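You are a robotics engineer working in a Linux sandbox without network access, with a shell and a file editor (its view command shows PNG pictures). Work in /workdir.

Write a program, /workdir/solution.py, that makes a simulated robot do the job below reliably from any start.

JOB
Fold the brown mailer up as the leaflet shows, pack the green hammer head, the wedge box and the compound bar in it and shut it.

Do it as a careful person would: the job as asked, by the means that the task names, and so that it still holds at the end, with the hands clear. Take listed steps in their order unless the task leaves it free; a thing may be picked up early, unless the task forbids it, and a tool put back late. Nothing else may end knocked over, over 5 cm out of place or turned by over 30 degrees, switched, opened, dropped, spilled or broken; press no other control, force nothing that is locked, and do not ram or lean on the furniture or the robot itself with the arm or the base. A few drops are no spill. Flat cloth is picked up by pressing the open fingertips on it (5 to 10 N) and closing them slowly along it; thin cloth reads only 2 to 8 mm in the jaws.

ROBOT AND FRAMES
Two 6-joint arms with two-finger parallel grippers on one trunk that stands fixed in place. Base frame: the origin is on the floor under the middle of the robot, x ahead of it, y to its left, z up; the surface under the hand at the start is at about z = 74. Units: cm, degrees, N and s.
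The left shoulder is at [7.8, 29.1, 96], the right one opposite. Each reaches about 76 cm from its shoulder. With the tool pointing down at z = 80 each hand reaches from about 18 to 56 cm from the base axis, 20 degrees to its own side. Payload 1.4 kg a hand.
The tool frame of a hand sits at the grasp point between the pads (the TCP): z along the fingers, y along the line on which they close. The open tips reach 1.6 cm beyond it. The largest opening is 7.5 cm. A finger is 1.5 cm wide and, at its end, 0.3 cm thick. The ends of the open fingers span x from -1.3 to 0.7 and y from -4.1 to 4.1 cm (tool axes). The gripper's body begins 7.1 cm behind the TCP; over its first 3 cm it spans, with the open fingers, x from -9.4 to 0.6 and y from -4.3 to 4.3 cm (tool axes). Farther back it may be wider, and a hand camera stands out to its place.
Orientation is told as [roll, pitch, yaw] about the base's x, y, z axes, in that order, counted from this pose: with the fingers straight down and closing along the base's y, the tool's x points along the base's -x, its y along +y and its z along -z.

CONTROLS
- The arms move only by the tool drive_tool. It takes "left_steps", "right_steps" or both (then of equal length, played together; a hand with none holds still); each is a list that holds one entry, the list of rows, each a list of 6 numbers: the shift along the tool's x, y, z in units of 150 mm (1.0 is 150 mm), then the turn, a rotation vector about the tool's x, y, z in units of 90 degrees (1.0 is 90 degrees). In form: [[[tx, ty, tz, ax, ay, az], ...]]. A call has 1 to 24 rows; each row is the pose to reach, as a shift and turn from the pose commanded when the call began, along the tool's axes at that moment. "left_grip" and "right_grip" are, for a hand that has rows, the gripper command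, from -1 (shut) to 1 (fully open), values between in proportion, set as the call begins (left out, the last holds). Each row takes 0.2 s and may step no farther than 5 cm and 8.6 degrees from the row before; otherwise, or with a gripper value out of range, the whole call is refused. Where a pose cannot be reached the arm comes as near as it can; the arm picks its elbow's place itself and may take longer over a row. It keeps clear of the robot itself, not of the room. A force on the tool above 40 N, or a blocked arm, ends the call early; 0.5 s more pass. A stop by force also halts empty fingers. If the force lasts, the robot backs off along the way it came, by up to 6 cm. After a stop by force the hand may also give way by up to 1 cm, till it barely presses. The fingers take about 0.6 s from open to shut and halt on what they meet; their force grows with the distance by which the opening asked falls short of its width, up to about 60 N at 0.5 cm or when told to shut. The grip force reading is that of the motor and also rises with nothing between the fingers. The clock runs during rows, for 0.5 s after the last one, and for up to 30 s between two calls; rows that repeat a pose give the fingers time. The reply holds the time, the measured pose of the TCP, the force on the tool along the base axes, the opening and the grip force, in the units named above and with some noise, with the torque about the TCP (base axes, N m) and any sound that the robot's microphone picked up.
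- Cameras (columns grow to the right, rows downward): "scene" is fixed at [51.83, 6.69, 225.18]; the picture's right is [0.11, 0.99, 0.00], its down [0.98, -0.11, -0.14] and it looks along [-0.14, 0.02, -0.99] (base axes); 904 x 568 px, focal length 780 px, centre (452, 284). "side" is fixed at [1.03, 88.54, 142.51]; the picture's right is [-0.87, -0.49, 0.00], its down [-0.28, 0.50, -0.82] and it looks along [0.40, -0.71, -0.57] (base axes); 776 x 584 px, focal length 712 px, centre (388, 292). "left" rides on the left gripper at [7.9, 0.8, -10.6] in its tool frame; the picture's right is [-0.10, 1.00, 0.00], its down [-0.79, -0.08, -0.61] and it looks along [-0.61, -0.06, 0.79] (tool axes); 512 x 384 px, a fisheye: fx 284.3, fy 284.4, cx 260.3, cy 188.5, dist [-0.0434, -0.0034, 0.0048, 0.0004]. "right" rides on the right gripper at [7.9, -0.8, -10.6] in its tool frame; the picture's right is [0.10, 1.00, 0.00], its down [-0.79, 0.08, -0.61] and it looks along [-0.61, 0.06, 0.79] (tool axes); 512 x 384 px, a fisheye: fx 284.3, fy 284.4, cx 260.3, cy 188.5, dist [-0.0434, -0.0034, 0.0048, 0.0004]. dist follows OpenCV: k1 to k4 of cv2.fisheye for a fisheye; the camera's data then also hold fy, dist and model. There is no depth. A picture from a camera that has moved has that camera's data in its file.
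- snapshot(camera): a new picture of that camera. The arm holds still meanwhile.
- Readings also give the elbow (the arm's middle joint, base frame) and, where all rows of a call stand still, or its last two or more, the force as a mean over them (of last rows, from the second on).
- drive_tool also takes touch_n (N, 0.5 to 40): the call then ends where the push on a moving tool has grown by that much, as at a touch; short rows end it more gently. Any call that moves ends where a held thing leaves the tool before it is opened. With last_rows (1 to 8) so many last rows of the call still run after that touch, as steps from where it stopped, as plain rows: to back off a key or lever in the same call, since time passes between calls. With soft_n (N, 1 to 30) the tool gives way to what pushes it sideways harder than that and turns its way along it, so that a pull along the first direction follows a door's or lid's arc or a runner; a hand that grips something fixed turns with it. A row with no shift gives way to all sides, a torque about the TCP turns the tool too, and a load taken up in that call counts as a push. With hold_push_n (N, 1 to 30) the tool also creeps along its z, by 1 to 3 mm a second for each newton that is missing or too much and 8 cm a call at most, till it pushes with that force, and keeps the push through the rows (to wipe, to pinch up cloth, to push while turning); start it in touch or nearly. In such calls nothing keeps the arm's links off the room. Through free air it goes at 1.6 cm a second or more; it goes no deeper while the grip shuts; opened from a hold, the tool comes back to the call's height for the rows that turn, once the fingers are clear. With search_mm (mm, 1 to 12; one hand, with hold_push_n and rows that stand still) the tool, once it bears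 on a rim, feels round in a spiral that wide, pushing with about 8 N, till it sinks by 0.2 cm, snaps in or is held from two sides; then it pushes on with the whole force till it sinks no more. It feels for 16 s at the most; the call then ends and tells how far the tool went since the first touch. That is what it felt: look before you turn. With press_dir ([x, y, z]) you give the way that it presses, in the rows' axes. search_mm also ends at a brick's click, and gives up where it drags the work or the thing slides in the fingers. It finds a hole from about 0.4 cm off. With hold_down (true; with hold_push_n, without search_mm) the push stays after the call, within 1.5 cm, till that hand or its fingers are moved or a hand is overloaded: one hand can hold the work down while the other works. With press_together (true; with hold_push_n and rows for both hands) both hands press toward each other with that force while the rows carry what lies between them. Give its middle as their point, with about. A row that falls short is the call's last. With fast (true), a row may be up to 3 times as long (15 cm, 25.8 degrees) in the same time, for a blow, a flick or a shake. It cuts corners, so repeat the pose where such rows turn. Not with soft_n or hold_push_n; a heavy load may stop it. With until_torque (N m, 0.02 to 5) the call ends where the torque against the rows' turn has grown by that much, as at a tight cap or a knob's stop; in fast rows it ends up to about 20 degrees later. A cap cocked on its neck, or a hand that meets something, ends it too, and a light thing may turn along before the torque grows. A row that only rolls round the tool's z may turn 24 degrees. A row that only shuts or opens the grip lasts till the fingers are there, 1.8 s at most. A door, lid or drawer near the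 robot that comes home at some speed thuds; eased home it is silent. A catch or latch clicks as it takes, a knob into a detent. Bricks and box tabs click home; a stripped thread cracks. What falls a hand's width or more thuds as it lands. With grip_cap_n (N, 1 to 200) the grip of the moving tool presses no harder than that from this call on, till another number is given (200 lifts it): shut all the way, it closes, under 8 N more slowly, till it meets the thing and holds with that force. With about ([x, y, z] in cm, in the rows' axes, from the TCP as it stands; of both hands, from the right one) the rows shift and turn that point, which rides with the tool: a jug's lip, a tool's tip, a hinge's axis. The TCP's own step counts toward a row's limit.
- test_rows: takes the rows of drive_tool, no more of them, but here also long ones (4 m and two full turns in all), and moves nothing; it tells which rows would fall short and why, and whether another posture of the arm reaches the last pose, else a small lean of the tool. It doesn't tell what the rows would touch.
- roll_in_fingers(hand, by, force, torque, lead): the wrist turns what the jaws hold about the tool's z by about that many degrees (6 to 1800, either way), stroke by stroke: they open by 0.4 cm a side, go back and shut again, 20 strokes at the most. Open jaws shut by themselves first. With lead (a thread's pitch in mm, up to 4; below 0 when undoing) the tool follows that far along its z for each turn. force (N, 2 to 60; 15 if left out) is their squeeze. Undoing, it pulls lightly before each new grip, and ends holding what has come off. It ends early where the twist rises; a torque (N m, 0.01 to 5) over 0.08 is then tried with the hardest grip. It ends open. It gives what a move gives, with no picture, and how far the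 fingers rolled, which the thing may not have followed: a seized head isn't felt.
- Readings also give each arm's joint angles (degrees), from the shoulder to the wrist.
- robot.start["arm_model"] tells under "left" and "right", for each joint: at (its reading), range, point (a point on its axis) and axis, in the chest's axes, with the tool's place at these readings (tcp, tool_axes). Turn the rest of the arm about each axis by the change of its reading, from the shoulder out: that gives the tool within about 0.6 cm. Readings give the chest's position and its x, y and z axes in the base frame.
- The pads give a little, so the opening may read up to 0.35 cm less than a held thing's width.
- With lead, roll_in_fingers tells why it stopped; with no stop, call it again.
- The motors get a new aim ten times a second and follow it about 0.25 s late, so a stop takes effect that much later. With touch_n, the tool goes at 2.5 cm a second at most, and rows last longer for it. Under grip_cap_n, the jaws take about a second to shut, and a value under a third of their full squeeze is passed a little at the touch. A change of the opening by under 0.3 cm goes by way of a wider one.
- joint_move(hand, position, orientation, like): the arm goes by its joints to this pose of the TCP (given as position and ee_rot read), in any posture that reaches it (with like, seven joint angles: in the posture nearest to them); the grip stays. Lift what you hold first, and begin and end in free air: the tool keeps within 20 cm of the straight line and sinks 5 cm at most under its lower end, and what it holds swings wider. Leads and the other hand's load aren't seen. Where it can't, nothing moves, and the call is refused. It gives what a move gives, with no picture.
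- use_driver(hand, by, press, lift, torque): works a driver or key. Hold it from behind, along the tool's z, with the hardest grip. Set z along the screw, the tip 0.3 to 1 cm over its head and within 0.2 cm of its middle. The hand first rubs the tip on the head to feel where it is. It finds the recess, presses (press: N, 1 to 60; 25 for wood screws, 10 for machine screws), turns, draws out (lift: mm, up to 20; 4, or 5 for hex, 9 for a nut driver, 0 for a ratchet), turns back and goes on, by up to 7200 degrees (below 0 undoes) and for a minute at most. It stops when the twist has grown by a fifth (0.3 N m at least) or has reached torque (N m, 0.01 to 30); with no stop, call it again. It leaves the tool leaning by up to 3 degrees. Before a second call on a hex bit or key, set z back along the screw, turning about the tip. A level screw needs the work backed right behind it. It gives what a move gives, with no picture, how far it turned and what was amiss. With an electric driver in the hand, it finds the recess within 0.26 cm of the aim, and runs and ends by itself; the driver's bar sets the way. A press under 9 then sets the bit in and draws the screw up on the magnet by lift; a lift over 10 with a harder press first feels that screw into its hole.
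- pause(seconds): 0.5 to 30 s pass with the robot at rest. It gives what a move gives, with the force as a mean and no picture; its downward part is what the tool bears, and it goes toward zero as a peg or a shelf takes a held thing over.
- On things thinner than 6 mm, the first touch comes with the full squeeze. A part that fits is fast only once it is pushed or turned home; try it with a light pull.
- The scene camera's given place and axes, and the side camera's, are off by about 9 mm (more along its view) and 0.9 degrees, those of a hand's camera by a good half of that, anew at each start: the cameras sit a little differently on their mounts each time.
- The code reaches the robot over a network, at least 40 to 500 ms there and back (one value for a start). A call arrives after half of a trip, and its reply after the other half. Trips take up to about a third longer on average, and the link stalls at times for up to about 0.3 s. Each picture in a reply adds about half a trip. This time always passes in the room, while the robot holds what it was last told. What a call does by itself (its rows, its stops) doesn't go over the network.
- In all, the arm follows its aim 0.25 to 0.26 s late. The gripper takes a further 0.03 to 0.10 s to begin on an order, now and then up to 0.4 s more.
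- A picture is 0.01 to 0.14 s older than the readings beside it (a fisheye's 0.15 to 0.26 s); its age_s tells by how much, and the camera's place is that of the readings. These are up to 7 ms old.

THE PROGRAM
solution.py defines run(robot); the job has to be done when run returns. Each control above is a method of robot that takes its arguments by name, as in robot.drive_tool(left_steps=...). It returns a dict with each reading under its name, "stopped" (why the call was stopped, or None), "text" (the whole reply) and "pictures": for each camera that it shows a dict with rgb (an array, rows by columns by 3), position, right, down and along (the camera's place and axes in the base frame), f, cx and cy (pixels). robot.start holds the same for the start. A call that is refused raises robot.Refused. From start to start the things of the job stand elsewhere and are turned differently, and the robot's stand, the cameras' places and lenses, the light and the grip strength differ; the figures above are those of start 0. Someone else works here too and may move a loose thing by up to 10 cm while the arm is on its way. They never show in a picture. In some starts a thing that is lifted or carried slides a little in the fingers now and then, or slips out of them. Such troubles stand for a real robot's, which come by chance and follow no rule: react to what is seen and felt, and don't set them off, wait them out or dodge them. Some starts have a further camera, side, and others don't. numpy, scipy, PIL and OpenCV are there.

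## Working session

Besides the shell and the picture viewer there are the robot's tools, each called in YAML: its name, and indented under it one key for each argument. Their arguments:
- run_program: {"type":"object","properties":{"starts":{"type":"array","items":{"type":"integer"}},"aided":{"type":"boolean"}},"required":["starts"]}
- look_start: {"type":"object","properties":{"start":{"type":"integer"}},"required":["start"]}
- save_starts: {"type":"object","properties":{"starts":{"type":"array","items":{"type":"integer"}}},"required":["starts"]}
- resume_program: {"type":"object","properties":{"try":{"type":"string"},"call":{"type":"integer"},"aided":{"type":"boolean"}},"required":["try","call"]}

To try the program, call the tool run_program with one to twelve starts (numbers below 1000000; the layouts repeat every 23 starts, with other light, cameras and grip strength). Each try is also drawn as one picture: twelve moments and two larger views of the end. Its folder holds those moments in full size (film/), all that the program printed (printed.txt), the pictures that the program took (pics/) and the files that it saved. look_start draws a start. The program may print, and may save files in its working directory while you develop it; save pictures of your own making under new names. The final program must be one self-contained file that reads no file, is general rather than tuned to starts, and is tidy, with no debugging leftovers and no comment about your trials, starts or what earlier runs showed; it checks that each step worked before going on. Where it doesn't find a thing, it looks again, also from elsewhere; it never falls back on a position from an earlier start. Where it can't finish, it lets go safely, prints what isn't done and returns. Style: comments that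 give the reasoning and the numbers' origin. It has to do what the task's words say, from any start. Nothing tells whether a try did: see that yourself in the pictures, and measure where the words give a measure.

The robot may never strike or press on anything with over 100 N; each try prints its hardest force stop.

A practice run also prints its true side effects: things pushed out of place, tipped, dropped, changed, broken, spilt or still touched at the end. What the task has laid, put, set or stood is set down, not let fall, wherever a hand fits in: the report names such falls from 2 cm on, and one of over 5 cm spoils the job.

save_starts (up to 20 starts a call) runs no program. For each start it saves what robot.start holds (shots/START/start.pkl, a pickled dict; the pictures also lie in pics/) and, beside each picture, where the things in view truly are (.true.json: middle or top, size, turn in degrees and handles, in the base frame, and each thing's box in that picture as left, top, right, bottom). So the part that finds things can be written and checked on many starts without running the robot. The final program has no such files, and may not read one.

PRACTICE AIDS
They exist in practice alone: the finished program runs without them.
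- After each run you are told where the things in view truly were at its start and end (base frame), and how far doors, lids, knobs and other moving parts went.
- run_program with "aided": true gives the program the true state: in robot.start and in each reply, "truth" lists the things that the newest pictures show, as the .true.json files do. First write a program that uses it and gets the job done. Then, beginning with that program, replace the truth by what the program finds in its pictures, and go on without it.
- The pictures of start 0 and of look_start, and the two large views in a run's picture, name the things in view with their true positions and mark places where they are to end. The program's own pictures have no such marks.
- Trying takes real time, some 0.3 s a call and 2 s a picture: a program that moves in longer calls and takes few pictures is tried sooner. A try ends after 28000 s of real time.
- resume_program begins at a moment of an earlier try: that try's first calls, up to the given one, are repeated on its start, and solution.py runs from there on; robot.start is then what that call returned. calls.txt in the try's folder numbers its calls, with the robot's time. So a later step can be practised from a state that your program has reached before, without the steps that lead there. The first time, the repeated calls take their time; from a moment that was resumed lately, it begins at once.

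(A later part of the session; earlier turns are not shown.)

run_program:
  starts: [11011,12012,13013,14014,15015,16016,17017,18018,19019,20020,21021,22022]

```text
start 11011: the program ran to its end; ended at 764 s after 724 calls; force stops 0; side effects: none; picture: runs/090_start11011/film.png
truly, at the start (base frame, cm): brown mailer middle [34.5, -1.3, 74.1], turned -21.0 degrees; green hammer head middle [47.1, 42.5, 75.1], turned 180.0 degrees; brown mailer inside top [34.7, -0.9, 74.3], turned -21.0 degrees; wedge box middle [35.2, -25.3, 74.9], turned 129.0 degrees; compound bar middle [26.0, -23.5, 74.9], turned 5.0 degrees; brown mailer right front ear middle [43.1, -14.6, 74.1], turned to -0.0 degrees (shut 90.0, open 0.0); brown mailer left back ear middle [25.9, 12.0, 74.1], turned to 0.0 degrees (shut 90.0, open 0.0); brown mailer front wall middle [31.1, -10.2, 74.1], turned to 0.0 degrees (shut 90.0, open 0.0); brown mailer back wall middle [37.9, 7.6, 74.1], turned to -0.0 degrees (shut 90.0, open 0.0); brown mailer left lid wing middle [30.3, 20.5, 74.1], turned to 0.0 degrees (shut 90.0, open 0.0); brown mailer lid middle [41.2, 16.3, 74.1], turned to -0.0 degrees (shut 90.0, open 0.0); brown mailer left outer wall middle [21.7, 3.6, 74.1], turned to -0.0 degrees (shut 90.0, open 0.0); brown mailer right outer wall middle [47.3, -6.2, 74.1], turned to 0.0 degrees (shut 90.0, open 0.0); brown mailer left wall top middle [18.3, 4.9, 74.1], turned to -0.0 degrees (shut 90.0, open 0.0); brown mailer right wall top middle [50.8, -7.5, 74.1], turned to 0.0 degrees (shut 90.0, open 0.0); brown mailer left inner wall middle [14.9, 6.2, 74.1], turned to -0.0 degrees (shut 90.0, open 0.0)
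truly, at the end (base frame, cm): brown mailer right wall top middle [38.2, -10.9, 80.9], turned to 80.8 degrees (shut 90.0, open 0.0); brown mailer left wall top middle [38.4, 9.1, 80.9], turned to 81.3 degrees (shut 90.0, open 0.0); brown mailer right front ear middle [34.6, -10.9, 77.5], turned to 89.5 degrees (shut 90.0, open 0.0); brown mailer right outer wall middle [38.2, -11.2, 77.5], turned to 89.7 degrees (shut 90.0, open 0.0); brown mailer right inner wall middle [38.2, -10.5, 77.7], turned to 98.5 degrees (shut 90.0, open 0.0); brown mailer left front ear middle [34.8, 9.2, 77.5], turned to 89.5 degrees (shut 90.0, open 0.0); brown mailer left outer wall middle [38.4, 9.5, 77.5], turned to 89.6 degrees (shut 90.0, open 0.0); brown mailer left inner wall middle [38.4, 8.8, 77.7], turned to 98.0 degrees (shut 90.0, open 0.0); brown mailer lid middle [38.3, -0.9, 80.6], turned to 91.1 degrees (shut 90.0, open 0.0); brown mailer front wall middle [32.0, -0.8, 77.5], turned to 86.6 degrees (shut 90.0, open 0.0); brown mailer tuck flap middle [32.4, -0.8, 77.4], turned to 88.5 degrees (shut 90.0, open 0.0); brown mailer back wall middle [44.4, -0.9, 77.5], turned to 91.1 degrees (shut 90.0, open 0.0); leaflet middle [69.0, 41.1, 87.3], turned -74.0 degrees
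truly, parts that move: brown mailer right front ear turns from 90 (shut) to 0 (open) degrees: -0 at the start, -3.8 to 150.8 on the way, 89.5 at the end; brown mailer left back ear turns from 90 (shut) to 0 (open) degrees: 0 at the start, -9.8 to 142.8 on the way, 89.6 at the end; brown mailer front wall turns from 90 (shut) to 0 (open) degrees: 0 at the start, 0 to 139.3 on the way, 86.6 at the end; brown mailer back wall turns from 90 (shut) to 0 (open) degrees: -0 at the start, -0.1 to 141.5 on the way, 91.1 at the end; brown mailer left lid wing turns from 90 (shut) to 0 (open) degrees: 0 at the start, 0 to 172 on the way, 90.5 at the end; brown mailer lid turns from 90 (shut) to 0 (open) degrees: -0 at the start, -1.9 to 91.1 on the way, 91.1 at the end; brown mailer left outer wall turns from 90 (shut) to 0 (open) degrees: -0 at the start, -0.1 to 90.4 on the way, 89.6 at the end; brown mailer right outer wall turns from 90 (shut) to 0 (open) degrees: 0 at the start, 0 to 90.4 on the way, 89.7 at the end
The mailer is folded, packed and shut.

start 12012: the program ran to its end; ended at 840 s after 750 calls; force stops 0; side effects: none; picture: runs/090_start12012/film.png
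truly, at the start (base frame, cm): brown mailer middle [41.8, -0.3, 74.1], turned -93.0 degrees; green hammer head middle [30.8, 34.7, 75.1], turned -45.0 degrees; brown mailer inside top [42.2, -0.3, 74.3], turned -93.0 degrees; wedge box middle [40.8, -37.6, 74.9], turned 99.0 degrees; compound bar middle [51.2, -18.5, 74.9], turned -165.0 degrees; brown mailer left front ear middle [33.0, 12.8, 74.1], turned to -0.0 degrees (shut 90.0, open 0.0); brown mailer left outer wall middle [42.4, 13.4, 74.1], turned to 0.0 degrees (shut 90.0, open 0.0); brown mailer left wall top middle [42.6, 17.0, 74.1], turned to 0.0 degrees (shut 90.0, open 0.0); brown mailer front wall middle [32.3, 0.1, 74.1], turned to 0.0 degrees (shut 90.0, open 0.0); brown mailer right front ear middle [31.8, -12.6, 74.1], turned to -0.0 degrees (shut 90.0, open 0.0); brown mailer left inner wall middle [42.7, 20.7, 74.1], turned to 0.0 degrees (shut 90.0, open 0.0); brown mailer right wall top middle [41.0, -17.7, 74.1], turned to 0.0 degrees (shut 90.0, open 0.0); brown mailer right outer wall middle [41.2, -14.0, 74.1], turned to 0.0 degrees (shut 90.0, open 0.0); brown mailer right inner wall middle [40.8, -21.3, 74.1], turned to 0.0 degrees (shut 90.0, open 0.0); brown mailer left back ear middle [51.7, 12.0, 74.1], turned to 0.0 degrees (shut 90.0, open 0.0); brown mailer back wall middle [51.3, -0.8, 74.1], turned to -0.0 degrees (shut 90.0, open 0.0)
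truly, at the end (base frame, cm): brown mailer right wall top middle [38.1, -10.8, 80.9], turned to 82.2 degrees (shut 90.0, open 0.0); brown mailer left wall top middle [37.6, 9.2, 80.9], turned to 81.3 degrees (shut 90.0, open 0.0); brown mailer right front ear middle [34.6, -10.9, 77.5], turned to 89.5 degrees (shut 90.0, open 0.0); brown mailer right outer wall middle [38.2, -11.1, 77.5], turned to 89.6 degrees (shut 90.0, open 0.0); brown mailer right inner wall middle [38.1, -10.4, 77.6], turned to 97.1 degrees (shut 90.0, open 0.0); brown mailer left outer wall middle [37.6, 9.6, 77.5], turned to 89.6 degrees (shut 90.0, open 0.0); brown mailer left front ear middle [34.0, 9.1, 77.5], turned to 89.5 degrees (shut 90.0, open 0.0); brown mailer left inner wall middle [37.6, 8.9, 77.7], turned to 98.0 degrees (shut 90.0, open 0.0); brown mailer lid middle [38.0, -0.8, 80.6], turned to 91.6 degrees (shut 90.0, open 0.0); brown mailer front wall middle [31.5, -0.9, 77.5], turned to 86.5 degrees (shut 90.0, open 0.0); brown mailer tuck flap middle [32.0, -0.9, 77.4], turned to 87.9 degrees (shut 90.0, open 0.0); brown mailer back wall middle [44.0, -0.6, 77.5], turned to 90.7 degrees (shut 90.0, open 0.0); leaflet middle [72.1, 43.0, 87.3], turned -105.0 degrees
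truly, parts that move: brown mailer left front ear turns from 90 (shut) to 0 (open) degrees: -0 at the start, -5.3 to 147.1 on the way, 89.5 at the end; brown mailer left outer wall turns from 90 (shut) to 0 (open) degrees: 0 at the start, -0.1 to 90.4 on the way, 89.6 at the end; brown mailer left wall top turns from 90 (shut) to 0 (open) degrees: 0 at the start, -0.2 to 95.4 on the way, 81.3 at the end; brown mailer front wall turns from 90 (shut) to 0 (open) degrees: 0 at the start, 0 to 140.4 on the way, 86.5 at the end; brown mailer right front ear turns from 90 (shut) to 0 (open) degrees: -0 at the start, -5.2 to 151.8 on the way, 89.5 at the end; brown mailer left inner wall turns from 90 (shut) to 0 (open) degrees: 0 at the start, 0 to 104.4 on the way, 98 at the end; brown mailer right wall top turns from 90 (shut) to 0 (open) degrees: 0 at the start, -0.2 to 99.3 on the way, 82.2 at the end; brown mailer right outer wall turns from 90 (shut) to 0 (open) degrees: 0 at the start, 0 to 90.4 on the way, 89.6 at the end
Trouble with the step 'pack the green hammer head': stopped in row 8 (left hand): the held thing left the tool; the commanded pose is now the measured one.
Trouble with the step 'pack the wedge box': stopped in row 8 (right hand): the held thing left the tool; the commanded pose is now the measured one.
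The mailer is folded, packed and shut.

start 13013: the program ran to its end; ended at 721 s after 614 calls; force stops 0; side effects: none; picture: runs/090_start13013/film.png
truly, at the start (base frame, cm): brown mailer middle [37.3, -3.6, 74.1], turned -98.0 degrees; green hammer head middle [37.7, 41.1, 75.1], turned 177.0 degrees; brown mailer inside top [37.7, -3.7, 74.3], turned -98.0 degrees; wedge box middle [49.4, -35.2, 74.9], turned -61.0 degrees; compound bar middle [31.2, -35.1, 74.9], turned -4.0 degrees; brown mailer right wall top middle [34.9, -20.8, 74.1], turned to 0.0 degrees (shut 90.0, open 0.0); brown mailer right inner wall middle [34.4, -24.4, 74.1], turned to 0.0 degrees (shut 90.0, open 0.0); brown mailer right outer wall middle [35.4, -17.2, 74.1], turned to 0.0 degrees (shut 90.0, open 0.0); brown mailer left front ear middle [29.7, 10.3, 74.1], turned to -0.0 degrees (shut 90.0, open 0.0); brown mailer front wall middle [27.9, -2.3, 74.1], turned to 0.0 degrees (shut 90.0, open 0.0); brown mailer right front ear middle [26.3, -15.0, 74.1], turned to -0.0 degrees (shut 90.0, open 0.0); brown mailer right back ear middle [44.8, -17.5, 74.1], turned to 0.0 degrees (shut 90.0, open 0.0); brown mailer left outer wall middle [39.1, 10.0, 74.1], turned to 0.0 degrees (shut 90.0, open 0.0); brown mailer left wall top middle [39.6, 13.6, 74.1], turned to 0.0 degrees (shut 90.0, open 0.0); brown mailer left inner wall middle [40.1, 17.2, 74.1], turned to 0.0 degrees (shut 90.0, open 0.0); brown mailer left back ear middle [48.3, 7.8, 74.1], turned to 0.0 degrees (shut 90.0, open 0.0)
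truly, at the end (base frame, cm): brown mailer middle [37.6, -0.5, 74.1], turned -91.0 degrees; green hammer head middle [36.8, 4.6, 75.4], turned 89.0 degrees; brown mailer inside top [38.0, -0.5, 74.3], turned -91.0 degrees; brown mailer right wall top middle [37.5, -10.5, 80.9], turned to 81.4 degrees (shut 90.0, open 0.0); brown mailer left wall top middle [37.8, 9.5, 80.9], turned to 81.3 degrees (shut 90.0, open 0.0); brown mailer right front ear middle [33.9, -10.5, 77.6], turned to 89.5 degrees (shut 90.0, open 0.0); brown mailer right outer wall middle [37.5, -10.9, 77.5], turned to 89.6 degrees (shut 90.0, open 0.0); brown mailer left front ear middle [34.1, 9.5, 77.6], turned to 89.5 degrees (shut 90.0, open 0.0); brown mailer right inner wall middle [37.5, -10.2, 77.7], turned to 97.9 degrees (shut 90.0, open 0.0); brown mailer left outer wall middle [37.8, 9.8, 77.5], turned to 89.6 degrees (shut 90.0, open 0.0); brown mailer right lid wing middle [37.6, -9.7, 78.1], turned to 91.1 degrees (shut 90.0, open 0.0); brown mailer left inner wall middle [37.8, 9.1, 77.7], turned to 98.1 degrees (shut 90.0, open 0.0); brown mailer left lid wing middle [37.8, 8.6, 78.1], turned to 92.6 degrees (shut 90.0, open 0.0); brown mailer right back ear middle [40.8, -10.6, 77.3], turned to 89.6 degrees (shut 90.0, open 0.0); brown mailer left back ear middle [41.1, 9.4, 77.3], turned to 89.6 degrees (shut 90.0, open 0.0); brown mailer lid middle [37.7, -0.5, 80.6], turned to 91.1 degrees (shut 90.0, open 0.0)
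truly, parts that move: brown mailer right wall top turns from 90 (shut) to 0 (open) degrees: 0 at the start, -0.1 to 100.3 on the way, 81.4 at the end; brown mailer right inner wall turns from 90 (shut) to 0 (open) degrees: 0 at the start, 0 to 102 on the way, 97.9 at the end; brown mailer right outer wall turns from 90 (shut) to 0 (open) degrees: 0 at the start, 0 to 90.4 on the way, 89.6 at the end; brown mailer left front ear turns from 90 (shut) to 0 (open) degrees: -0 at the start, -3.6 to 152.2 on the way, 89.5 at the end; brown mailer front wall turns from 90 (shut) to 0 (open) degrees: 0 at the start, 0 to 139.4 on the way, 86.1 at the end; brown mailer right front ear turns from 90 (shut) to 0 (open) degrees: -0 at the start, -3.6 to 148.9 on the way, 89.5 at the end; brown mailer right back ear turns from 90 (shut) to 0 (open) degrees: 0 at the start, -7.7 to 140.5 on the way, 89.6 at the end; brown mailer left outer wall turns from 90 (shut) to 0 (open) degrees: 0 at the start, -0.1 to 90.4 on the way, 89.6 at the end
The mailer is folded, packed and shut.

start 14014: the program ran to its end; ended at 717 s after 654 calls; force stops 0; side effects: none; picture: runs/090_start14014/film.png
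truly, at the start (base frame, cm): brown mailer middle [34.9, 0.9, 74.1], turned -90.0 degrees; green hammer head middle [40.5, 47.3, 75.1], turned -118.0 degrees; brown mailer inside top [35.3, 0.9, 74.3], turned -90.0 degrees; wedge box middle [23.8, -25.0, 74.9], turned 45.0 degrees; compound bar middle [46.6, -31.4, 74.9], turned 21.0 degrees; brown mailer right wall top middle [34.9, -16.5, 74.1], turned to 0.0 degrees (shut 90.0, open 0.0); brown mailer right inner wall middle [34.9, -20.2, 74.1], turned to 0.0 degrees (shut 90.0, open 0.0); brown mailer right outer wall middle [34.9, -12.8, 74.1], turned to 0.0 degrees (shut 90.0, open 0.0); brown mailer right back ear middle [44.3, -11.9, 74.1], turned to 0.0 degrees (shut 90.0, open 0.0); brown mailer right front ear middle [25.5, -11.9, 74.1], turned to -0.0 degrees (shut 90.0, open 0.0); brown mailer left front ear middle [25.6, 13.6, 74.1], turned to -0.0 degrees (shut 90.0, open 0.0); brown mailer front wall middle [25.4, 0.9, 74.1], turned to 0.0 degrees (shut 90.0, open 0.0); brown mailer right lid wing middle [53.8, -10.9, 74.1], turned to 0.0 degrees (shut 90.0, open 0.0); brown mailer left outer wall middle [34.9, 14.6, 74.1], turned to 0.0 degrees (shut 90.0, open 0.0); brown mailer back wall middle [44.4, 0.9, 74.1], turned to -0.0 degrees (shut 90.0, open 0.0); brown mailer left wall top middle [34.9, 18.2, 74.1], turned to 0.0 degrees (shut 90.0, open 0.0)
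truly, at the end (base frame, cm): brown mailer middle [38.3, -0.5, 74.1], turned -90.0 degrees; brown mailer right wall top middle [38.3, -10.6, 80.9], turned to 81.9 degrees (shut 90.0, open 0.0); brown mailer left wall top middle [38.2, 9.5, 80.9], turned to 81.9 degrees (shut 90.0, open 0.0); brown mailer right front ear middle [34.7, -10.6, 77.5], turned to 89.5 degrees (shut 90.0, open 0.0); brown mailer right outer wall middle [38.3, -10.9, 77.5], turned to 89.6 degrees (shut 90.0, open 0.0); brown mailer left front ear middle [34.7, 9.5, 77.5], turned to 89.5 degrees (shut 90.0, open 0.0); brown mailer left outer wall middle [38.2, 9.8, 77.5], turned to 89.6 degrees (shut 90.0, open 0.0); brown mailer right inner wall middle [38.3, -10.2, 77.6], turned to 97.4 degrees (shut 90.0, open 0.0); brown mailer left inner wall middle [38.2, 9.1, 77.6], turned to 97.4 degrees (shut 90.0, open 0.0); brown mailer left lid wing middle [38.3, 8.4, 78.1], turned to 95.7 degrees (shut 90.0, open 0.0); brown mailer lid middle [38.3, -0.5, 80.6], turned to 91.1 degrees (shut 90.0, open 0.0); brown mailer front wall middle [31.9, -0.6, 77.5], turned to 86.9 degrees (shut 90.0, open 0.0); brown mailer tuck flap middle [32.4, -0.6, 77.4], turned to 88.5 degrees (shut 90.0, open 0.0); brown mailer back wall middle [44.3, -0.5, 77.5], turned to 91.1 degrees (shut 90.0, open 0.0); leaflet middle [69.3, 48.2, 87.3], turned -95.0 degrees
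truly, parts that move: brown mailer right wall top turns from 90 (shut) to 0 (open) degrees: 0 at the start, -0.1 to 100.1 on the way, 81.9 at the end; brown mailer right inner wall turns from 90 (shut) to 0 (open) degrees: 0 at the start, 0 to 101 on the way, 97.4 at the end; brown mailer right outer wall turns from 90 (shut) to 0 (open) degrees: 0 at the start, 0 to 90.4 on the way, 89.6 at the end; brown mailer right back ear turns from 90 (shut) to 0 (open) degrees: 0 at the start, -10 to 140.5 on the way, 89.6 at the end; brown mailer right front ear turns from 90 (shut) to 0 (open) degrees: -0 at the start, -3.9 to 152.7 on the way, 89.5 at the end; brown mailer left front ear turns from 90 (shut) to 0 (open) degrees: -0 at the start, -3.9 to 149.9 on the way, 89.5 at the end; brown mailer front wall turns from 90 (shut) to 0 (open) degrees: 0 at the start, 0 to 139.4 on the way, 86.9 at the end; brown mailer right lid wing turns from 90 (shut) to 0 (open) degrees: 0 at the start, -0.1 to 172 on the way, 92.4 at the end
The mailer is folded, packed and shut.

start 15015: the program ran to its end; ended at 1034 s after 673 calls; force stops 0; side effects: none; picture: runs/090_start15015/film.png
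truly, at the start (base frame, cm): brown mailer middle [42.3, 14.7, 74.1], turned -99.0 degrees; green hammer head middle [51.3, 56.0, 75.1], turned -101.0 degrees; brown mailer inside top [42.6, 14.6, 74.3], turned -99.0 degrees; wedge box middle [46.0, -28.4, 74.9], turned -73.0 degrees; compound bar middle [35.8, -15.5, 74.9], turned -172.0 degrees; brown mailer left front ear middle [34.9, 28.7, 74.1], turned to -0.0 degrees (shut 90.0, open 0.0); brown mailer left outer wall middle [44.3, 28.2, 74.1], turned to 0.0 degrees (shut 90.0, open 0.0); brown mailer left wall top middle [44.9, 31.9, 74.1], turned to 0.0 degrees (shut 90.0, open 0.0); brown mailer left inner wall middle [45.4, 35.5, 74.1], turned to 0.0 degrees (shut 90.0, open 0.0); brown mailer front wall middle [32.9, 16.1, 74.1], turned to 0.0 degrees (shut 90.0, open 0.0); brown mailer left back ear middle [53.4, 25.9, 74.1], turned to 0.0 degrees (shut 90.0, open 0.0); brown mailer right front ear middle [31.1, 3.5, 74.1], turned to -0.0 degrees (shut 90.0, open 0.0); brown mailer right inner wall middle [39.1, -6.1, 74.1], turned to 0.0 degrees (shut 90.0, open 0.0); brown mailer right wall top middle [39.7, -2.5, 74.1], turned to 0.0 degrees (shut 90.0, open 0.0); brown mailer right outer wall middle [40.2, 1.1, 74.1], turned to 0.0 degrees (shut 90.0, open 0.0); brown mailer back wall middle [51.7, 13.3, 74.1], turned to -0.0 degrees (shut 90.0, open 0.0)
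truly, at the end (base frame, cm): brown mailer middle [37.9, -0.7, 74.1], turned -90.0 degrees; brown mailer right wall top middle [37.9, -10.7, 80.9], turned to 82.1 degrees (shut 90.0, open 0.0); brown mailer left wall top middle [37.9, 9.3, 80.9], turned to 82.4 degrees (shut 90.0, open 0.0); brown mailer right front ear middle [34.3, -10.7, 77.5], turned to 89.5 degrees (shut 90.0, open 0.0); brown mailer right outer wall middle [37.9, -11.1, 77.5], turned to 89.6 degrees (shut 90.0, open 0.0); brown mailer right inner wall middle [37.9, -10.4, 77.6], turned to 97.3 degrees (shut 90.0, open 0.0); brown mailer left front ear middle [34.3, 9.3, 77.5], turned to 89.5 degrees (shut 90.0, open 0.0); brown mailer left outer wall middle [37.9, 9.6, 77.5], turned to 89.6 degrees (shut 90.0, open 0.0); brown mailer left inner wall middle [37.9, 8.9, 77.6], turned to 96.9 degrees (shut 90.0, open 0.0); brown mailer lid middle [37.9, -0.7, 80.6], turned to 91.1 degrees (shut 90.0, open 0.0); brown mailer front wall middle [31.6, -0.7, 77.5], turned to 86.5 degrees (shut 90.0, open 0.0); brown mailer tuck flap middle [32.0, -0.7, 77.4], turned to 88.5 degrees (shut 90.0, open 0.0); brown mailer back wall middle [44.0, -0.7, 77.5], turned to 91.1 degrees (shut 90.0, open 0.0)
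truly, parts that move: brown mailer left front ear turns from 90 (shut) to 0 (open) degrees: -0 at the start, -4.1 to 147.4 on the way, 89.5 at the end; brown mailer left outer wall turns from 90 (shut) to 0 (open) degrees: 0 at the start, -0.1 to 90.4 on the way, 89.6 at the end; brown mailer left wall top turns from 90 (shut) to 0 (open) degrees: 0 at the start, -0.1 to 98.3 on the way, 82.4 at the end; brown mailer left inner wall turns from 90 (shut) to 0 (open) degrees: 0 at the start, 0 to 99.4 on the way, 96.9 at the end; brown mailer front wall turns from 90 (shut) to 0 (open) degrees: 0 at the start, 0 to 139.9 on the way, 86.5 at the end; brown mailer left back ear turns from 90 (shut) to 0 (open) degrees: 0 at the start, -8.1 to 144.1 on the way, 89.6 at the end; brown mailer right front ear turns from 90 (shut) to 0 (open) degrees: -0 at the start, -4.1 to 152.1 on the way, 89.5 at the end; brown mailer right inner wall turns from 90 (shut) to 0 (open) degrees: 0 at the start, 0 to 100.2 on the way, 97.3 at the end
Trouble with the step 'pack the wedge box': the fingers closed to 0.0 cm on the wedge box.
The mailer is folded, packed and shut.

start 16016: the program ran to its end; ended at 732 s after 663 calls; force stops 0; side effects: none; picture: runs/090_start16016/film.png
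truly, at the start (base frame, cm): brown mailer middle [42.8, 3.6, 74.1], turned -136.0 degrees; green hammer head middle [56.0, 27.2, 75.1], turned 154.0 degrees; brown mailer inside top [43.1, 3.3, 74.3], turned -136.0 degrees; wedge box middle [30.7, -32.1, 74.9], turned 45.0 degrees; compound bar middle [49.9, -27.4, 74.9], turned 1.0 degrees; brown mailer right inner wall middle [27.7, -11.0, 74.1], turned to 0.0 degrees (shut 90.0, open 0.0); brown mailer right wall top middle [30.3, -8.5, 74.1], turned to 0.0 degrees (shut 90.0, open 0.0); brown mailer right outer wall middle [33.0, -5.9, 74.1], turned to 0.0 degrees (shut 90.0, open 0.0); brown mailer right back ear middle [40.2, -12.0, 74.1], turned to 0.0 degrees (shut 90.0, open 0.0); brown mailer right lid wing middle [47.6, -18.1, 74.1], turned to 0.0 degrees (shut 90.0, open 0.0); brown mailer right front ear middle [27.1, 1.4, 74.1], turned to -0.0 degrees (shut 90.0, open 0.0); brown mailer back wall middle [49.4, -3.2, 74.1], turned to -0.0 degrees (shut 90.0, open 0.0); brown mailer lid middle [55.9, -9.9, 74.1], turned to -0.0 degrees (shut 90.0, open 0.0); brown mailer front wall middle [36.2, 10.4, 74.1], turned to 0.0 degrees (shut 90.0, open 0.0); brown mailer left front ear middle [45.4, 19.2, 74.1], turned to -0.0 degrees (shut 90.0, open 0.0); brown mailer tuck flap middle [62.2, -16.3, 74.1], turned to -0.0 degrees (shut 90.0, open 0.0)
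truly, at the end (base frame, cm): brown mailer right wall top middle [37.7, -10.7, 80.9], turned to 83.0 degrees (shut 90.0, open 0.0); brown mailer left wall top middle [37.9, 9.3, 80.9], turned to 81.5 degrees (shut 90.0, open 0.0); brown mailer right outer wall middle [37.7, -11.0, 77.5], turned to 89.6 degrees (shut 90.0, open 0.0); brown mailer right front ear middle [34.1, -10.7, 77.5], turned to 89.5 degrees (shut 90.0, open 0.0); brown mailer right inner wall middle [37.7, -10.3, 77.6], turned to 96.3 degrees (shut 90.0, open 0.0); brown mailer left front ear middle [34.3, 9.4, 77.5], turned to 89.5 degrees (shut 90.0, open 0.0); brown mailer left outer wall middle [37.9, 9.7, 77.5], turned to 89.6 degrees (shut 90.0, open 0.0); brown mailer left inner wall middle [37.9, 9.0, 77.7], turned to 97.9 degrees (shut 90.0, open 0.0); brown mailer lid middle [37.8, -0.7, 80.6], turned to 91.1 degrees (shut 90.0, open 0.0); brown mailer front wall middle [31.4, -0.6, 77.5], turned to 86.3 degrees (shut 90.0, open 0.0); brown mailer tuck flap middle [31.9, -0.6, 77.4], turned to 88.5 degrees (shut 90.0, open 0.0); brown mailer back wall middle [43.9, -0.8, 77.5], turned to 91.1 degrees (shut 90.0, open 0.0); leaflet middle [75.0, 44.2, 87.3], turned -80.0 degrees
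truly, parts that move: brown mailer right inner wall turns from 90 (shut) to 0 (open) degrees: 0 at the start, 0 to 98.8 on the way, 96.3 at the end; brown mailer right wall top turns from 90 (shut) to 0 (open) degrees: 0 at the start, -0.1 to 99.1 on the way, 83 at the end; brown mailer right outer wall turns from 90 (shut) to 0 (open) degrees: 0 at the start, 0 to 90.4 on the way, 89.6 at the end; brown mailer right back ear turns from 90 (shut) to 0 (open) degrees: 0 at the start, -9.3 to 142.9 on the way, 89.6 at the end; brown mailer right lid wing turns from 90 (shut) to 0 (open) degrees: 0 at the start, 0 to 172 on the way, 92.8 at the end; brown mailer right front ear turns from 90 (shut) to 0 (open) degrees: -0 at the start, -3.7 to 149.9 on the way, 89.5 at the end; brown mailer back wall turns from 90 (shut) to 0 (open) degrees: -0 at the start, -0.1 to 141.2 on the way, 91.1 at the end; brown mailer lid turns from 90 (shut) to 0 (open) degrees: -0 at the start, -1.9 to 91.1 on the way, 91.1 at the end
The mailer is folded, packed and shut.

start 17017: the program ran to its end; ended at 879 s after 675 calls; force stops 0; side effects: none; picture: runs/090_start17017/film.png
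truly, at the start (base frame, cm): brown mailer middle [45.3, 4.7, 74.1], turned -4.0 degrees; green hammer head middle [29.6, 45.5, 75.1], turned -117.0 degrees; brown mailer inside top [45.4, 5.1, 74.3], turned -4.0 degrees; wedge box middle [39.9, -21.1, 74.9], turned 35.0 degrees; compound bar middle [45.9, -30.2, 74.9], turned 70.0 degrees; brown mailer left back ear middle [33.2, 14.8, 74.1], turned to 0.0 degrees (shut 90.0, open 0.0); brown mailer left lid wing middle [34.9, 24.3, 74.1], turned to 0.0 degrees (shut 90.0, open 0.0); brown mailer left front ear middle [32.0, -3.9, 74.1], turned to -0.0 degrees (shut 90.0, open 0.0); brown mailer back wall middle [46.0, 14.2, 74.1], turned to -0.0 degrees (shut 90.0, open 0.0); brown mailer lid middle [46.6, 23.5, 74.1], turned to -0.0 degrees (shut 90.0, open 0.0); brown mailer left outer wall middle [31.7, 5.5, 74.1], turned to 0.0 degrees (shut 90.0, open 0.0); brown mailer left wall top middle [28.0, 5.8, 74.1], turned to 0.0 degrees (shut 90.0, open 0.0); brown mailer front wall middle [44.7, -4.8, 74.1], turned to 0.0 degrees (shut 90.0, open 0.0); brown mailer left inner wall middle [24.4, 6.0, 74.1], turned to 0.0 degrees (shut 90.0, open 0.0); brown mailer tuck flap middle [47.1, 32.4, 74.1], turned to -0.0 degrees (shut 90.0, open 0.0); brown mailer right lid wing middle [58.2, 22.8, 74.1], turned to 0.0 degrees (shut 90.0, open 0.0)
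truly, at the end (base frame, cm): brown mailer right wall top middle [37.4, -10.8, 80.9], turned to 81.3 degrees (shut 90.0, open 0.0); brown mailer left wall top middle [37.8, 9.2, 80.9], turned to 82.1 degrees (shut 90.0, open 0.0); brown mailer right outer wall middle [37.4, -11.2, 77.5], turned to 89.7 degrees (shut 90.0, open 0.0); brown mailer right front ear middle [33.8, -10.7, 77.5], turned to 89.5 degrees (shut 90.0, open 0.0); brown mailer right inner wall middle [37.4, -10.5, 77.7], turned to 98.0 degrees (shut 90.0, open 0.0); brown mailer left front ear middle [34.2, 9.3, 77.5], turned to 89.5 degrees (shut 90.0, open 0.0); brown mailer left outer wall middle [37.8, 9.5, 77.5], turned to 89.6 degrees (shut 90.0, open 0.0); brown mailer left inner wall middle [37.8, 8.8, 77.6], turned to 97.3 degrees (shut 90.0, open 0.0); brown mailer lid middle [37.6, -0.8, 80.6], turned to 91.1 degrees (shut 90.0, open 0.0); brown mailer front wall middle [31.3, -0.7, 77.5], turned to 86.3 degrees (shut 90.0, open 0.0); brown mailer tuck flap middle [31.7, -0.7, 77.4], turned to 88.5 degrees (shut 90.0, open 0.0); brown mailer back wall middle [43.7, -0.9, 77.5], turned to 91.1 degrees (shut 90.0, open 0.0)
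truly, parts that move: brown mailer left back ear turns from 90 (shut) to 0 (open) degrees: 0 at the start, -6.2 to 143.6 on the way, 89.6 at the end; brown mailer left lid wing turns from 90 (shut) to 0 (open) degrees: 0 at the start, 0 to 172 on the way, 92.2 at the end; brown mailer left front ear turns from 90 (shut) to 0 (open) degrees: -0 at the start, -3.8 to 151.5 on the way, 89.5 at the end; brown mailer back wall turns from 90 (shut) to 0 (open) degrees: -0 at the start, -0.1 to 139.3 on the way, 91.1 at the end; brown mailer lid turns from 90 (shut) to 0 (open) degrees: -0 at the start, -2.2 to 91.1 on the way, 91.1 at the end; brown mailer left outer wall turns from 90 (shut) to 0 (open) degrees: 0 at the start, -0.1 to 90.4 on the way, 89.6 at the end; brown mailer left wall top turns from 90 (shut) to 0 (open) degrees: 0 at the start, -0.1 to 97.8 on the way, 82.1 at the end; brown mailer front wall turns from 90 (shut) to 0 (open) degrees: 0 at the start, 0 to 139.5 on the way, 86.3 at the end
The mailer is folded, packed and shut.

start 18018: the program ran to its end; ended at 958 s after 693 calls; force stops 0; side effects: none; picture: runs/090_start18018/film.png
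truly, at the start (base frame, cm): brown mailer middle [47.6, 5.2, 74.1], turned 4.0 degrees; green hammer head middle [49.3, 45.9, 75.1], turned -5.0 degrees; brown mailer inside top [47.6, 5.6, 74.3], turned 4.0 degrees; wedge box middle [44.2, -36.3, 74.9], turned 147.0 degrees; compound bar middle [34.7, -33.2, 74.9], turned 22.0 degrees; brown mailer left back ear middle [34.3, 13.7, 74.1], turned to 0.0 degrees (shut 90.0, open 0.0); brown mailer left lid wing middle [34.6, 23.3, 74.1], turned to 0.0 degrees (shut 90.0, open 0.0); brown mailer back wall middle [47.0, 14.7, 74.1], turned to -0.0 degrees (shut 90.0, open 0.0); brown mailer left front ear middle [35.5, -5.0, 74.1], turned to -0.0 degrees (shut 90.0, open 0.0); brown mailer left outer wall middle [33.9, 4.3, 74.1], turned to 0.0 degrees (shut 90.0, open 0.0); brown mailer lid middle [46.3, 24.0, 74.1], turned to -0.0 degrees (shut 90.0, open 0.0); brown mailer left wall top middle [30.3, 4.1, 74.1], turned to 0.0 degrees (shut 90.0, open 0.0); brown mailer left inner wall middle [26.6, 3.8, 74.1], turned to 0.0 degrees (shut 90.0, open 0.0); brown mailer front wall middle [48.3, -4.2, 74.1], turned to 0.0 degrees (shut 90.0, open 0.0); brown mailer tuck flap middle [45.7, 33.0, 74.1], turned to -0.0 degrees (shut 90.0, open 0.0); brown mailer right lid wing middle [58.0, 24.9, 74.1], turned to 0.0 degrees (shut 90.0, open 0.0)
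truly, at the end (base frame, cm): brown mailer right wall top middle [37.3, -10.3, 80.9], turned to 81.4 degrees (shut 90.0, open 0.0); brown mailer left wall top middle [37.2, 9.8, 80.9], turned to 82.2 degrees (shut 90.0, open 0.0); brown mailer right front ear middle [33.7, -10.3, 77.5], turned to 89.5 degrees (shut 90.0, open 0.0); brown mailer right outer wall middle [37.3, -10.6, 77.5], turned to 89.6 degrees (shut 90.0, open 0.0); brown mailer right inner wall middle [37.3, -9.9, 77.7], turned to 97.9 degrees (shut 90.0, open 0.0); brown mailer left front ear middle [33.6, 9.8, 77.5], turned to 89.5 degrees (shut 90.0, open 0.0); brown mailer left outer wall middle [37.2, 10.1, 77.5], turned to 89.6 degrees (shut 90.0, open 0.0); brown mailer left inner wall middle [37.2, 9.4, 77.6], turned to 97.1 degrees (shut 90.0, open 0.0); brown mailer lid middle [37.3, -0.2, 80.6], turned to 91.1 degrees (shut 90.0, open 0.0); brown mailer front wall middle [30.9, -0.3, 77.5], turned to 86.2 degrees (shut 90.0, open 0.0); brown mailer tuck flap middle [31.3, -0.3, 77.4], turned to 88.5 degrees (shut 90.0, open 0.0); brown mailer back wall middle [43.3, -0.2, 77.5], turned to 91.1 degrees (shut 90.0, open 0.0)
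truly, parts that move: brown mailer left back ear turns from 90 (shut) to 0 (open) degrees: 0 at the start, -10.6 to 144.1 on the way, 89.6 at the end; brown mailer left lid wing turns from 90 (shut) to 0 (open) degrees: 0 at the start, 0 to 172 on the way, 97.4 at the end; brown mailer back wall turns from 90 (shut) to 0 (open) degrees: -0 at the start, -0.1 to 141.7 on the way, 91.1 at the end; brown mailer left front ear turns from 90 (shut) to 0 (open) degrees: -0 at the start, -3.8 to 154 on the way, 89.5 at the end; brown mailer left outer wall turns from 90 (shut) to 0 (open) degrees: 0 at the start, -0.1 to 90.4 on the way, 89.6 at the end; brown mailer lid turns from 90 (shut) to 0 (open) degrees: -0 at the start, -2.2 to 91.1 on the way, 91.1 at the end; brown mailer left wall top turns from 90 (shut) to 0 (open) degrees: 0 at the start, 0 to 98.1 on the way, 82.2 at the end; brown mailer left inner wall turns from 90 (shut) to 0 (open) degrees: 0 at the start, 0 to 105 on the way, 97.1 at the end
Trouble with the step 'pack the compound bar': stopped in row 14 (right hand): the held thing left the tool; the commanded pose is now the measured one.
The mailer is folded, packed and shut.

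start 19019: the program ran to its end; ended at 966 s after 690 calls; force stops 0; side effects: none; picture: runs/090_start19019/film.png
truly, at the start (base frame, cm): brown mailer middle [47.2, -12.1, 74.1], turned 21.0 degrees; green hammer head middle [53.4, 37.0, 75.1], turned -87.0 degrees; brown mailer inside top [47.0, -11.7, 74.3], turned 21.0 degrees; wedge box middle [38.0, -47.9, 74.9], turned 176.0 degrees; compound bar middle [46.5, -30.5, 74.9], turned 64.0 degrees; brown mailer left lid wing middle [29.5, 1.4, 74.1], turned to 0.0 degrees (shut 90.0, open 0.0); brown mailer left back ear middle [31.9, -7.9, 74.1], turned to 0.0 degrees (shut 90.0, open 0.0); brown mailer lid middle [40.4, 5.5, 74.1], turned to -0.0 degrees (shut 90.0, open 0.0); brown mailer tuck flap middle [37.2, 13.9, 74.1], turned to -0.0 degrees (shut 90.0, open 0.0); brown mailer back wall middle [43.8, -3.2, 74.1], turned to -0.0 degrees (shut 90.0, open 0.0); brown mailer left outer wall middle [34.4, -17.0, 74.1], turned to 0.0 degrees (shut 90.0, open 0.0); brown mailer left wall top middle [30.9, -18.3, 74.1], turned to 0.0 degrees (shut 90.0, open 0.0); brown mailer left inner wall middle [27.6, -19.6, 74.1], turned to 0.0 degrees (shut 90.0, open 0.0); brown mailer right lid wing middle [51.3, 9.8, 74.1], turned to 0.0 degrees (shut 90.0, open 0.0); brown mailer right back ear middle [55.7, 1.3, 74.1], turned to 0.0 degrees (shut 90.0, open 0.0); brown mailer left front ear middle [38.6, -25.4, 74.1], turned to -0.0 degrees (shut 90.0, open 0.0)
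truly, at the end (base frame, cm): brown mailer right wall top middle [38.7, -11.0, 80.9], turned to 80.3 degrees (shut 90.0, open 0.0); brown mailer left wall top middle [38.3, 9.0, 80.9], turned to 81.2 degrees (shut 90.0, open 0.0); brown mailer right front ear middle [35.1, -11.1, 77.5], turned to 89.5 degrees (shut 90.0, open 0.0); brown mailer right outer wall middle [38.7, -11.4, 77.5], turned to 89.7 degrees (shut 90.0, open 0.0); brown mailer right inner wall middle [38.7, -10.7, 77.7], turned to 99.0 degrees (shut 90.0, open 0.0); brown mailer right lid wing middle [38.8, -10.1, 78.1], turned to 92.0 degrees (shut 90.0, open 0.0); brown mailer left front ear middle [34.7, 8.9, 77.5], turned to 89.5 degrees (shut 90.0, open 0.0); brown mailer left outer wall middle [38.3, 9.3, 77.5], turned to 89.7 degrees (shut 90.0, open 0.0); brown mailer left inner wall middle [38.3, 8.6, 77.7], turned to 98.1 degrees (shut 90.0, open 0.0); brown mailer lid middle [38.5, -1.0, 80.6], turned to 91.1 degrees (shut 90.0, open 0.0); brown mailer front wall middle [32.2, -1.2, 77.5], turned to 86.7 degrees (shut 90.0, open 0.0); brown mailer tuck flap middle [32.6, -1.1, 77.4], turned to 88.5 degrees (shut 90.0, open 0.0); brown mailer back wall middle [44.6, -0.9, 77.5], turned to 91.1 degrees (shut 90.0, open 0.0); leaflet middle [74.8, 34.8, 87.3], turned -75.0 degrees
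truly, parts that move: brown mailer left lid wing turns from 90 (shut) to 0 (open) degrees: 0 at the start, 0 to 172 on the way, 90.8 at the end; brown mailer left back ear turns from 90 (shut) to 0 (open) degrees: 0 at the start, -9.6 to 145.3 on the way, 89.6 at the end; brown mailer lid turns from 90 (shut) to 0 (open) degrees: -0 at the start, -1.5 to 91.1 on the way, 91.1 at the end; brown mailer tuck flap turns from 90 (shut) to 0 (open) degrees: -0 at the start, -0 to 108.3 on the way, 88.5 at the end; brown mailer back wall turns from 90 (shut) to 0 (open) degrees: -0 at the start, -0.1 to 141.4 on the way, 91.1 at the end; brown mailer left outer wall turns from 90 (shut) to 0 (open) degrees: 0 at the start, -0.1 to 90.4 on the way, 89.7 at the end; brown mailer left wall top turns from 90 (shut) to 0 (open) degrees: 0 at the start, -0.1 to 95.6 on the way, 81.2 at the end; brown mailer left inner wall turns from 90 (shut) to 0 (open) degrees: 0 at the start, 0 to 107.2 on the way, 98.1 at the end
Trouble with the step 'pack the compound bar': stopped in row 13 (right hand): the held thing left the tool; the commanded pose is now the measured one.
The mailer is folded, packed and shut.

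start 20020: the program ran to its end; ended at 812 s after 650 calls; force stops 0; side effects: none; picture: runs/090_start20020/film.png
truly, at the start (base frame, cm): brown mailer middle [45.4, -4.0, 74.1], turned -86.0 degrees; green hammer head middle [52.4, 30.5, 75.1], turned -176.0 degrees; brown mailer inside top [45.8, -4.0, 74.3], turned -86.0 degrees; wedge box middle [43.5, -36.4, 74.9], turned -125.0 degrees; compound bar middle [70.1, -34.7, 74.9], turned -15.0 degrees; brown mailer right front ear middle [37.0, -17.4, 74.1], turned to -0.0 degrees (shut 90.0, open 0.0); brown mailer right wall top middle [46.7, -21.4, 74.1], turned to 0.0 degrees (shut 90.0, open 0.0); brown mailer right inner wall middle [47.0, -25.0, 74.1], turned to 0.0 degrees (shut 90.0, open 0.0); brown mailer left front ear middle [35.1, 8.0, 74.1], turned to -0.0 degrees (shut 90.0, open 0.0); brown mailer right outer wall middle [46.5, -17.7, 74.1], turned to 0.0 degrees (shut 90.0, open 0.0); brown mailer front wall middle [36.0, -4.7, 74.1], turned to 0.0 degrees (shut 90.0, open 0.0); brown mailer left outer wall middle [44.4, 9.6, 74.1], turned to 0.0 degrees (shut 90.0, open 0.0); brown mailer left wall top middle [44.1, 13.3, 74.1], turned to 0.0 degrees (shut 90.0, open 0.0); brown mailer left inner wall middle [43.9, 16.9, 74.1], turned to 0.0 degrees (shut 90.0, open 0.0); brown mailer right back ear middle [55.7, -16.0, 74.1], turned to 0.0 degrees (shut 90.0, open 0.0); brown mailer left back ear middle [53.8, 9.4, 74.1], turned to 0.0 degrees (shut 90.0, open 0.0)
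truly, at the end (base frame, cm): brown mailer middle [38.0, -0.7, 74.1], turned -91.0 degrees; brown mailer right wall top middle [37.9, -10.7, 80.9], turned to 82.6 degrees (shut 90.0, open 0.0); brown mailer left wall top middle [38.1, 9.3, 80.9], turned to 82.2 degrees (shut 90.0, open 0.0); brown mailer right front ear middle [34.3, -10.7, 77.5], turned to 89.5 degrees (shut 90.0, open 0.0); brown mailer right outer wall middle [37.9, -11.1, 77.5], turned to 89.6 degrees (shut 90.0, open 0.0); brown mailer right inner wall middle [37.9, -10.3, 77.6], turned to 96.8 degrees (shut 90.0, open 0.0); brown mailer left front ear middle [34.5, 9.3, 77.5], turned to 89.5 degrees (shut 90.0, open 0.0); brown mailer left outer wall middle [38.1, 9.6, 77.5], turned to 89.6 degrees (shut 90.0, open 0.0); brown mailer left inner wall middle [38.1, 8.9, 77.6], turned to 97.1 degrees (shut 90.0, open 0.0); brown mailer lid middle [38.0, -0.7, 80.6], turned to 91.1 degrees (shut 90.0, open 0.0); brown mailer front wall middle [31.6, -0.6, 77.5], turned to 86.3 degrees (shut 90.0, open 0.0); brown mailer tuck flap middle [32.1, -0.6, 77.4], turned to 88.5 degrees (shut 90.0, open 0.0); brown mailer back wall middle [44.1, -0.8, 77.5], turned to 91.1 degrees (shut 90.0, open 0.0)
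truly, parts that move: brown mailer right front ear turns from 90 (shut) to 0 (open) degrees: -0 at the start, -3.6 to 150.7 on the way, 89.5 at the end; brown mailer right wall top turns from 90 (shut) to 0 (open) degrees: 0 at the start, -0.1 to 99.2 on the way, 82.6 at the end; brown mailer right inner wall turns from 90 (shut) to 0 (open) degrees: 0 at the start, 0 to 104.8 on the way, 96.8 at the end; brown mailer left front ear turns from 90 (shut) to 0 (open) degrees: -0 at the start, -3.6 to 149.6 on the way, 89.5 at the end; brown mailer right outer wall turns from 90 (shut) to 0 (open) degrees: 0 at the start, 0 to 90.5 on the way, 89.6 at the end; brown mailer front wall turns from 90 (shut) to 0 (open) degrees: 0 at the start, 0 to 139.3 on the way, 86.3 at the end; brown mailer left outer wall turns from 90 (shut) to 0 (open) degrees: 0 at the start, -0.1 to 90.4 on the way, 89.6 at the end; brown mailer left wall top turns from 90 (shut) to 0 (open) degrees: 0 at the start, -0.1 to 98 on the way, 82.2 at the end
The mailer is folded, packed and shut.

start 21021: the program ran to its end; ended at 899 s after 656 calls; force stops 0; side effects: none; picture: runs/090_start21021/film.png
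truly, at the start (base frame, cm): brown mailer middle [32.6, 18.2, 74.1], turned -125.0 degrees; green hammer head middle [46.8, 49.6, 75.1], turned -29.0 degrees; brown mailer inside top [32.9, 18.0, 74.3], turned -125.0 degrees; wedge box middle [27.3, -20.2, 74.9], turned -135.0 degrees; compound bar middle [56.7, -9.2, 74.9], turned -151.0 degrees; brown mailer front wall middle [24.8, 23.6, 74.1], turned to 0.0 degrees (shut 90.0, open 0.0); brown mailer right inner wall middle [20.6, 0.9, 74.1], turned to 0.0 degrees (shut 90.0, open 0.0); brown mailer right back ear middle [33.0, 2.4, 74.1], turned to 0.0 degrees (shut 90.0, open 0.0); brown mailer right wall top middle [22.7, 3.9, 74.1], turned to 0.0 degrees (shut 90.0, open 0.0); brown mailer left front ear middle [32.1, 34.0, 74.1], turned to -0.0 degrees (shut 90.0, open 0.0); brown mailer left outer wall middle [40.4, 29.5, 74.1], turned to 0.0 degrees (shut 90.0, open 0.0); brown mailer right outer wall middle [24.8, 6.9, 74.1], turned to 0.0 degrees (shut 90.0, open 0.0); brown mailer right lid wing middle [41.5, -2.2, 74.1], turned to 0.0 degrees (shut 90.0, open 0.0); brown mailer left wall top middle [42.5, 32.5, 74.1], turned to 0.0 degrees (shut 90.0, open 0.0); brown mailer back wall middle [40.4, 12.8, 74.1], turned to -0.0 degrees (shut 90.0, open 0.0); brown mailer left back ear middle [47.5, 23.4, 74.1], turned to 0.0 degrees (shut 90.0, open 0.0)
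truly, at the end (base frame, cm): brown mailer middle [37.2, 0.7, 74.1], turned -90.0 degrees; brown mailer left wall top middle [37.1, 10.7, 80.9], turned to 82.0 degrees (shut 90.0, open 0.0); brown mailer right wall top middle [37.3, -9.3, 80.9], turned to 81.5 degrees (shut 90.0, open 0.0); brown mailer left outer wall middle [37.1, 11.1, 77.5], turned to 89.6 degrees (shut 90.0, open 0.0); brown mailer left front ear middle [33.6, 10.7, 77.5], turned to 89.5 degrees (shut 90.0, open 0.0); brown mailer right front ear middle [33.7, -9.3, 77.5], turned to 89.5 degrees (shut 90.0, open 0.0); brown mailer right outer wall middle [37.3, -9.6, 77.5], turned to 89.6 degrees (shut 90.0, open 0.0); brown mailer left inner wall middle [37.1, 10.3, 77.6], turned to 97.3 degrees (shut 90.0, open 0.0); brown mailer right inner wall middle [37.3, -8.9, 77.7], turned to 97.8 degrees (shut 90.0, open 0.0); brown mailer right lid wing middle [37.3, -8.5, 78.1], turned to 90.8 degrees (shut 90.0, open 0.0); brown mailer lid middle [37.2, 0.7, 80.6], turned to 91.1 degrees (shut 90.0, open 0.0); brown mailer front wall middle [30.9, 0.7, 77.5], turned to 86.8 degrees (shut 90.0, open 0.0); brown mailer tuck flap middle [31.3, 0.7, 77.4], turned to 88.5 degrees (shut 90.0, open 0.0); brown mailer back wall middle [43.3, 0.8, 77.5], turned to 91.1 degrees (shut 90.0, open 0.0)
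truly, parts that move: brown mailer front wall turns from 90 (shut) to 0 (open) degrees: 0 at the start, 0 to 139.3 on the way, 86.8 at the end; brown mailer right inner wall turns from 90 (shut) to 0 (open) degrees: 0 at the start, 0 to 105.7 on the way, 97.8 at the end; brown mailer right back ear turns from 90 (shut) to 0 (open) degrees: 0 at the start, -12.4 to 142.5 on the way, 89.6 at the end; brown mailer right wall top turns from 90 (shut) to 0 (open) degrees: 0 at the start, -0.1 to 100.2 on the way, 81.5 at the end; brown mailer left front ear turns from 90 (shut) to 0 (open) degrees: -0 at the start, -3.7 to 152 on the way, 89.5 at the end; brown mailer left outer wall turns from 90 (shut) to 0 (open) degrees: 0 at the start, -0.1 to 90.4 on the way, 89.6 at the end; brown mailer right outer wall turns from 90 (shut) to 0 (open) degrees: 0 at the start, 0 to 90.4 on the way, 89.6 at the end; brown mailer right lid wing turns from 90 (shut) to 0 (open) degrees: 0 at the start, 0 to 171.9 on the way, 90.8 at the end
The mailer is folded, packed and shut.

start 22022: the program ran to its end; ended at 679 s after 659 calls; force stops 0; side effects: none; picture: runs/090_start22022/film.png
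truly, at the start (base frame, cm): brown mailer middle [40.1, -2.9, 74.1], turned -60.0 degrees; green hammer head middle [54.1, 44.7, 75.1], turned -176.0 degrees; brown mailer inside top [40.4, -2.7, 74.3], turned -60.0 degrees; wedge box middle [33.2, -22.1, 74.9], turned -35.0 degrees; compound bar middle [62.1, -19.1, 74.9], turned 109.0 degrees; brown mailer left inner wall middle [29.5, 15.3, 74.1], turned to 0.0 degrees (shut 90.0, open 0.0); brown mailer left wall top middle [31.4, 12.1, 74.1], turned to 0.0 degrees (shut 90.0, open 0.0); brown mailer left back ear middle [41.8, 12.8, 74.1], turned to 0.0 degrees (shut 90.0, open 0.0); brown mailer left outer wall middle [33.2, 8.9, 74.1], turned to 0.0 degrees (shut 90.0, open 0.0); brown mailer left lid wing middle [50.6, 16.7, 74.1], turned to 0.0 degrees (shut 90.0, open 0.0); brown mailer front wall middle [31.9, -7.7, 74.1], turned to 0.0 degrees (shut 90.0, open 0.0); brown mailer left front ear middle [25.6, 3.4, 74.1], turned to -0.0 degrees (shut 90.0, open 0.0); brown mailer back wall middle [48.3, 1.9, 74.1], turned to -0.0 degrees (shut 90.0, open 0.0); brown mailer right front ear middle [38.4, -18.6, 74.1], turned to -0.0 degrees (shut 90.0, open 0.0); brown mailer lid middle [56.4, 6.6, 74.1], turned to -0.0 degrees (shut 90.0, open 0.0); brown mailer right outer wall middle [47.0, -14.8, 74.1], turned to 0.0 degrees (shut 90.0, open 0.0)
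truly, at the end (base frame, cm): brown mailer right wall top middle [37.0, -10.2, 80.9], turned to 82.4 degrees (shut 90.0, open 0.0); brown mailer left wall top middle [37.2, 9.9, 80.9], turned to 81.1 degrees (shut 90.0, open 0.0); brown mailer right outer wall middle [37.0, -10.5, 77.5], turned to 89.6 degrees (shut 90.0, open 0.0); brown mailer right front ear middle [33.4, -10.1, 77.5], turned to 89.5 degrees (shut 90.0, open 0.0); brown mailer right inner wall middle [37.0, -9.8, 77.6], turned to 97.0 degrees (shut 90.0, open 0.0); brown mailer left front ear middle [33.6, 9.9, 77.5], turned to 89.5 degrees (shut 90.0, open 0.0); brown mailer left outer wall middle [37.2, 10.2, 77.5], turned to 89.7 degrees (shut 90.0, open 0.0); brown mailer left inner wall middle [37.2, 9.5, 77.7], turned to 98.2 degrees (shut 90.0, open 0.0); brown mailer lid middle [37.1, -0.1, 80.6], turned to 91.1 degrees (shut 90.0, open 0.0); brown mailer front wall middle [30.8, -0.1, 77.5], turned to 86.4 degrees (shut 90.0, open 0.0); brown mailer tuck flap middle [31.2, -0.1, 77.4], turned to 88.5 degrees (shut 90.0, open 0.0); brown mailer back wall middle [43.2, -0.2, 77.5], turned to 91.1 degrees (shut 90.0, open 0.0)
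truly, parts that move: brown mailer left inner wall turns from 90 (shut) to 0 (open) degrees: 0 at the start, 0 to 102.4 on the way, 98.2 at the end; brown mailer left wall top turns from 90 (shut) to 0 (open) degrees: 0 at the start, -0.1 to 93 on the way, 81.1 at the end; brown mailer left back ear turns from 90 (shut) to 0 (open) degrees: 0 at the start, -7.2 to 141.9 on the way, 89.6 at the end; brown mailer left outer wall turns from 90 (shut) to 0 (open) degrees: 0 at the start, -0.1 to 90.4 on the way, 89.7 at the end; brown mailer left lid wing turns from 90 (shut) to 0 (open) degrees: 0 at the start, 0 to 171.3 on the way, 89.9 at the end; brown mailer front wall turns from 90 (shut) to 0 (open) degrees: 0 at the start, 0 to 139.4 on the way, 86.4 at the end; brown mailer left front ear turns from 90 (shut) to 0 (open) degrees: -0 at the start, -3.6 to 151.5 on the way, 89.5 at the end; brown mailer back wall turns from 90 (shut) to 0 (open) degrees: -0 at the start, -0.1 to 140 on the way, 91.1 at the end
The mailer is folded, packed and shut.
```

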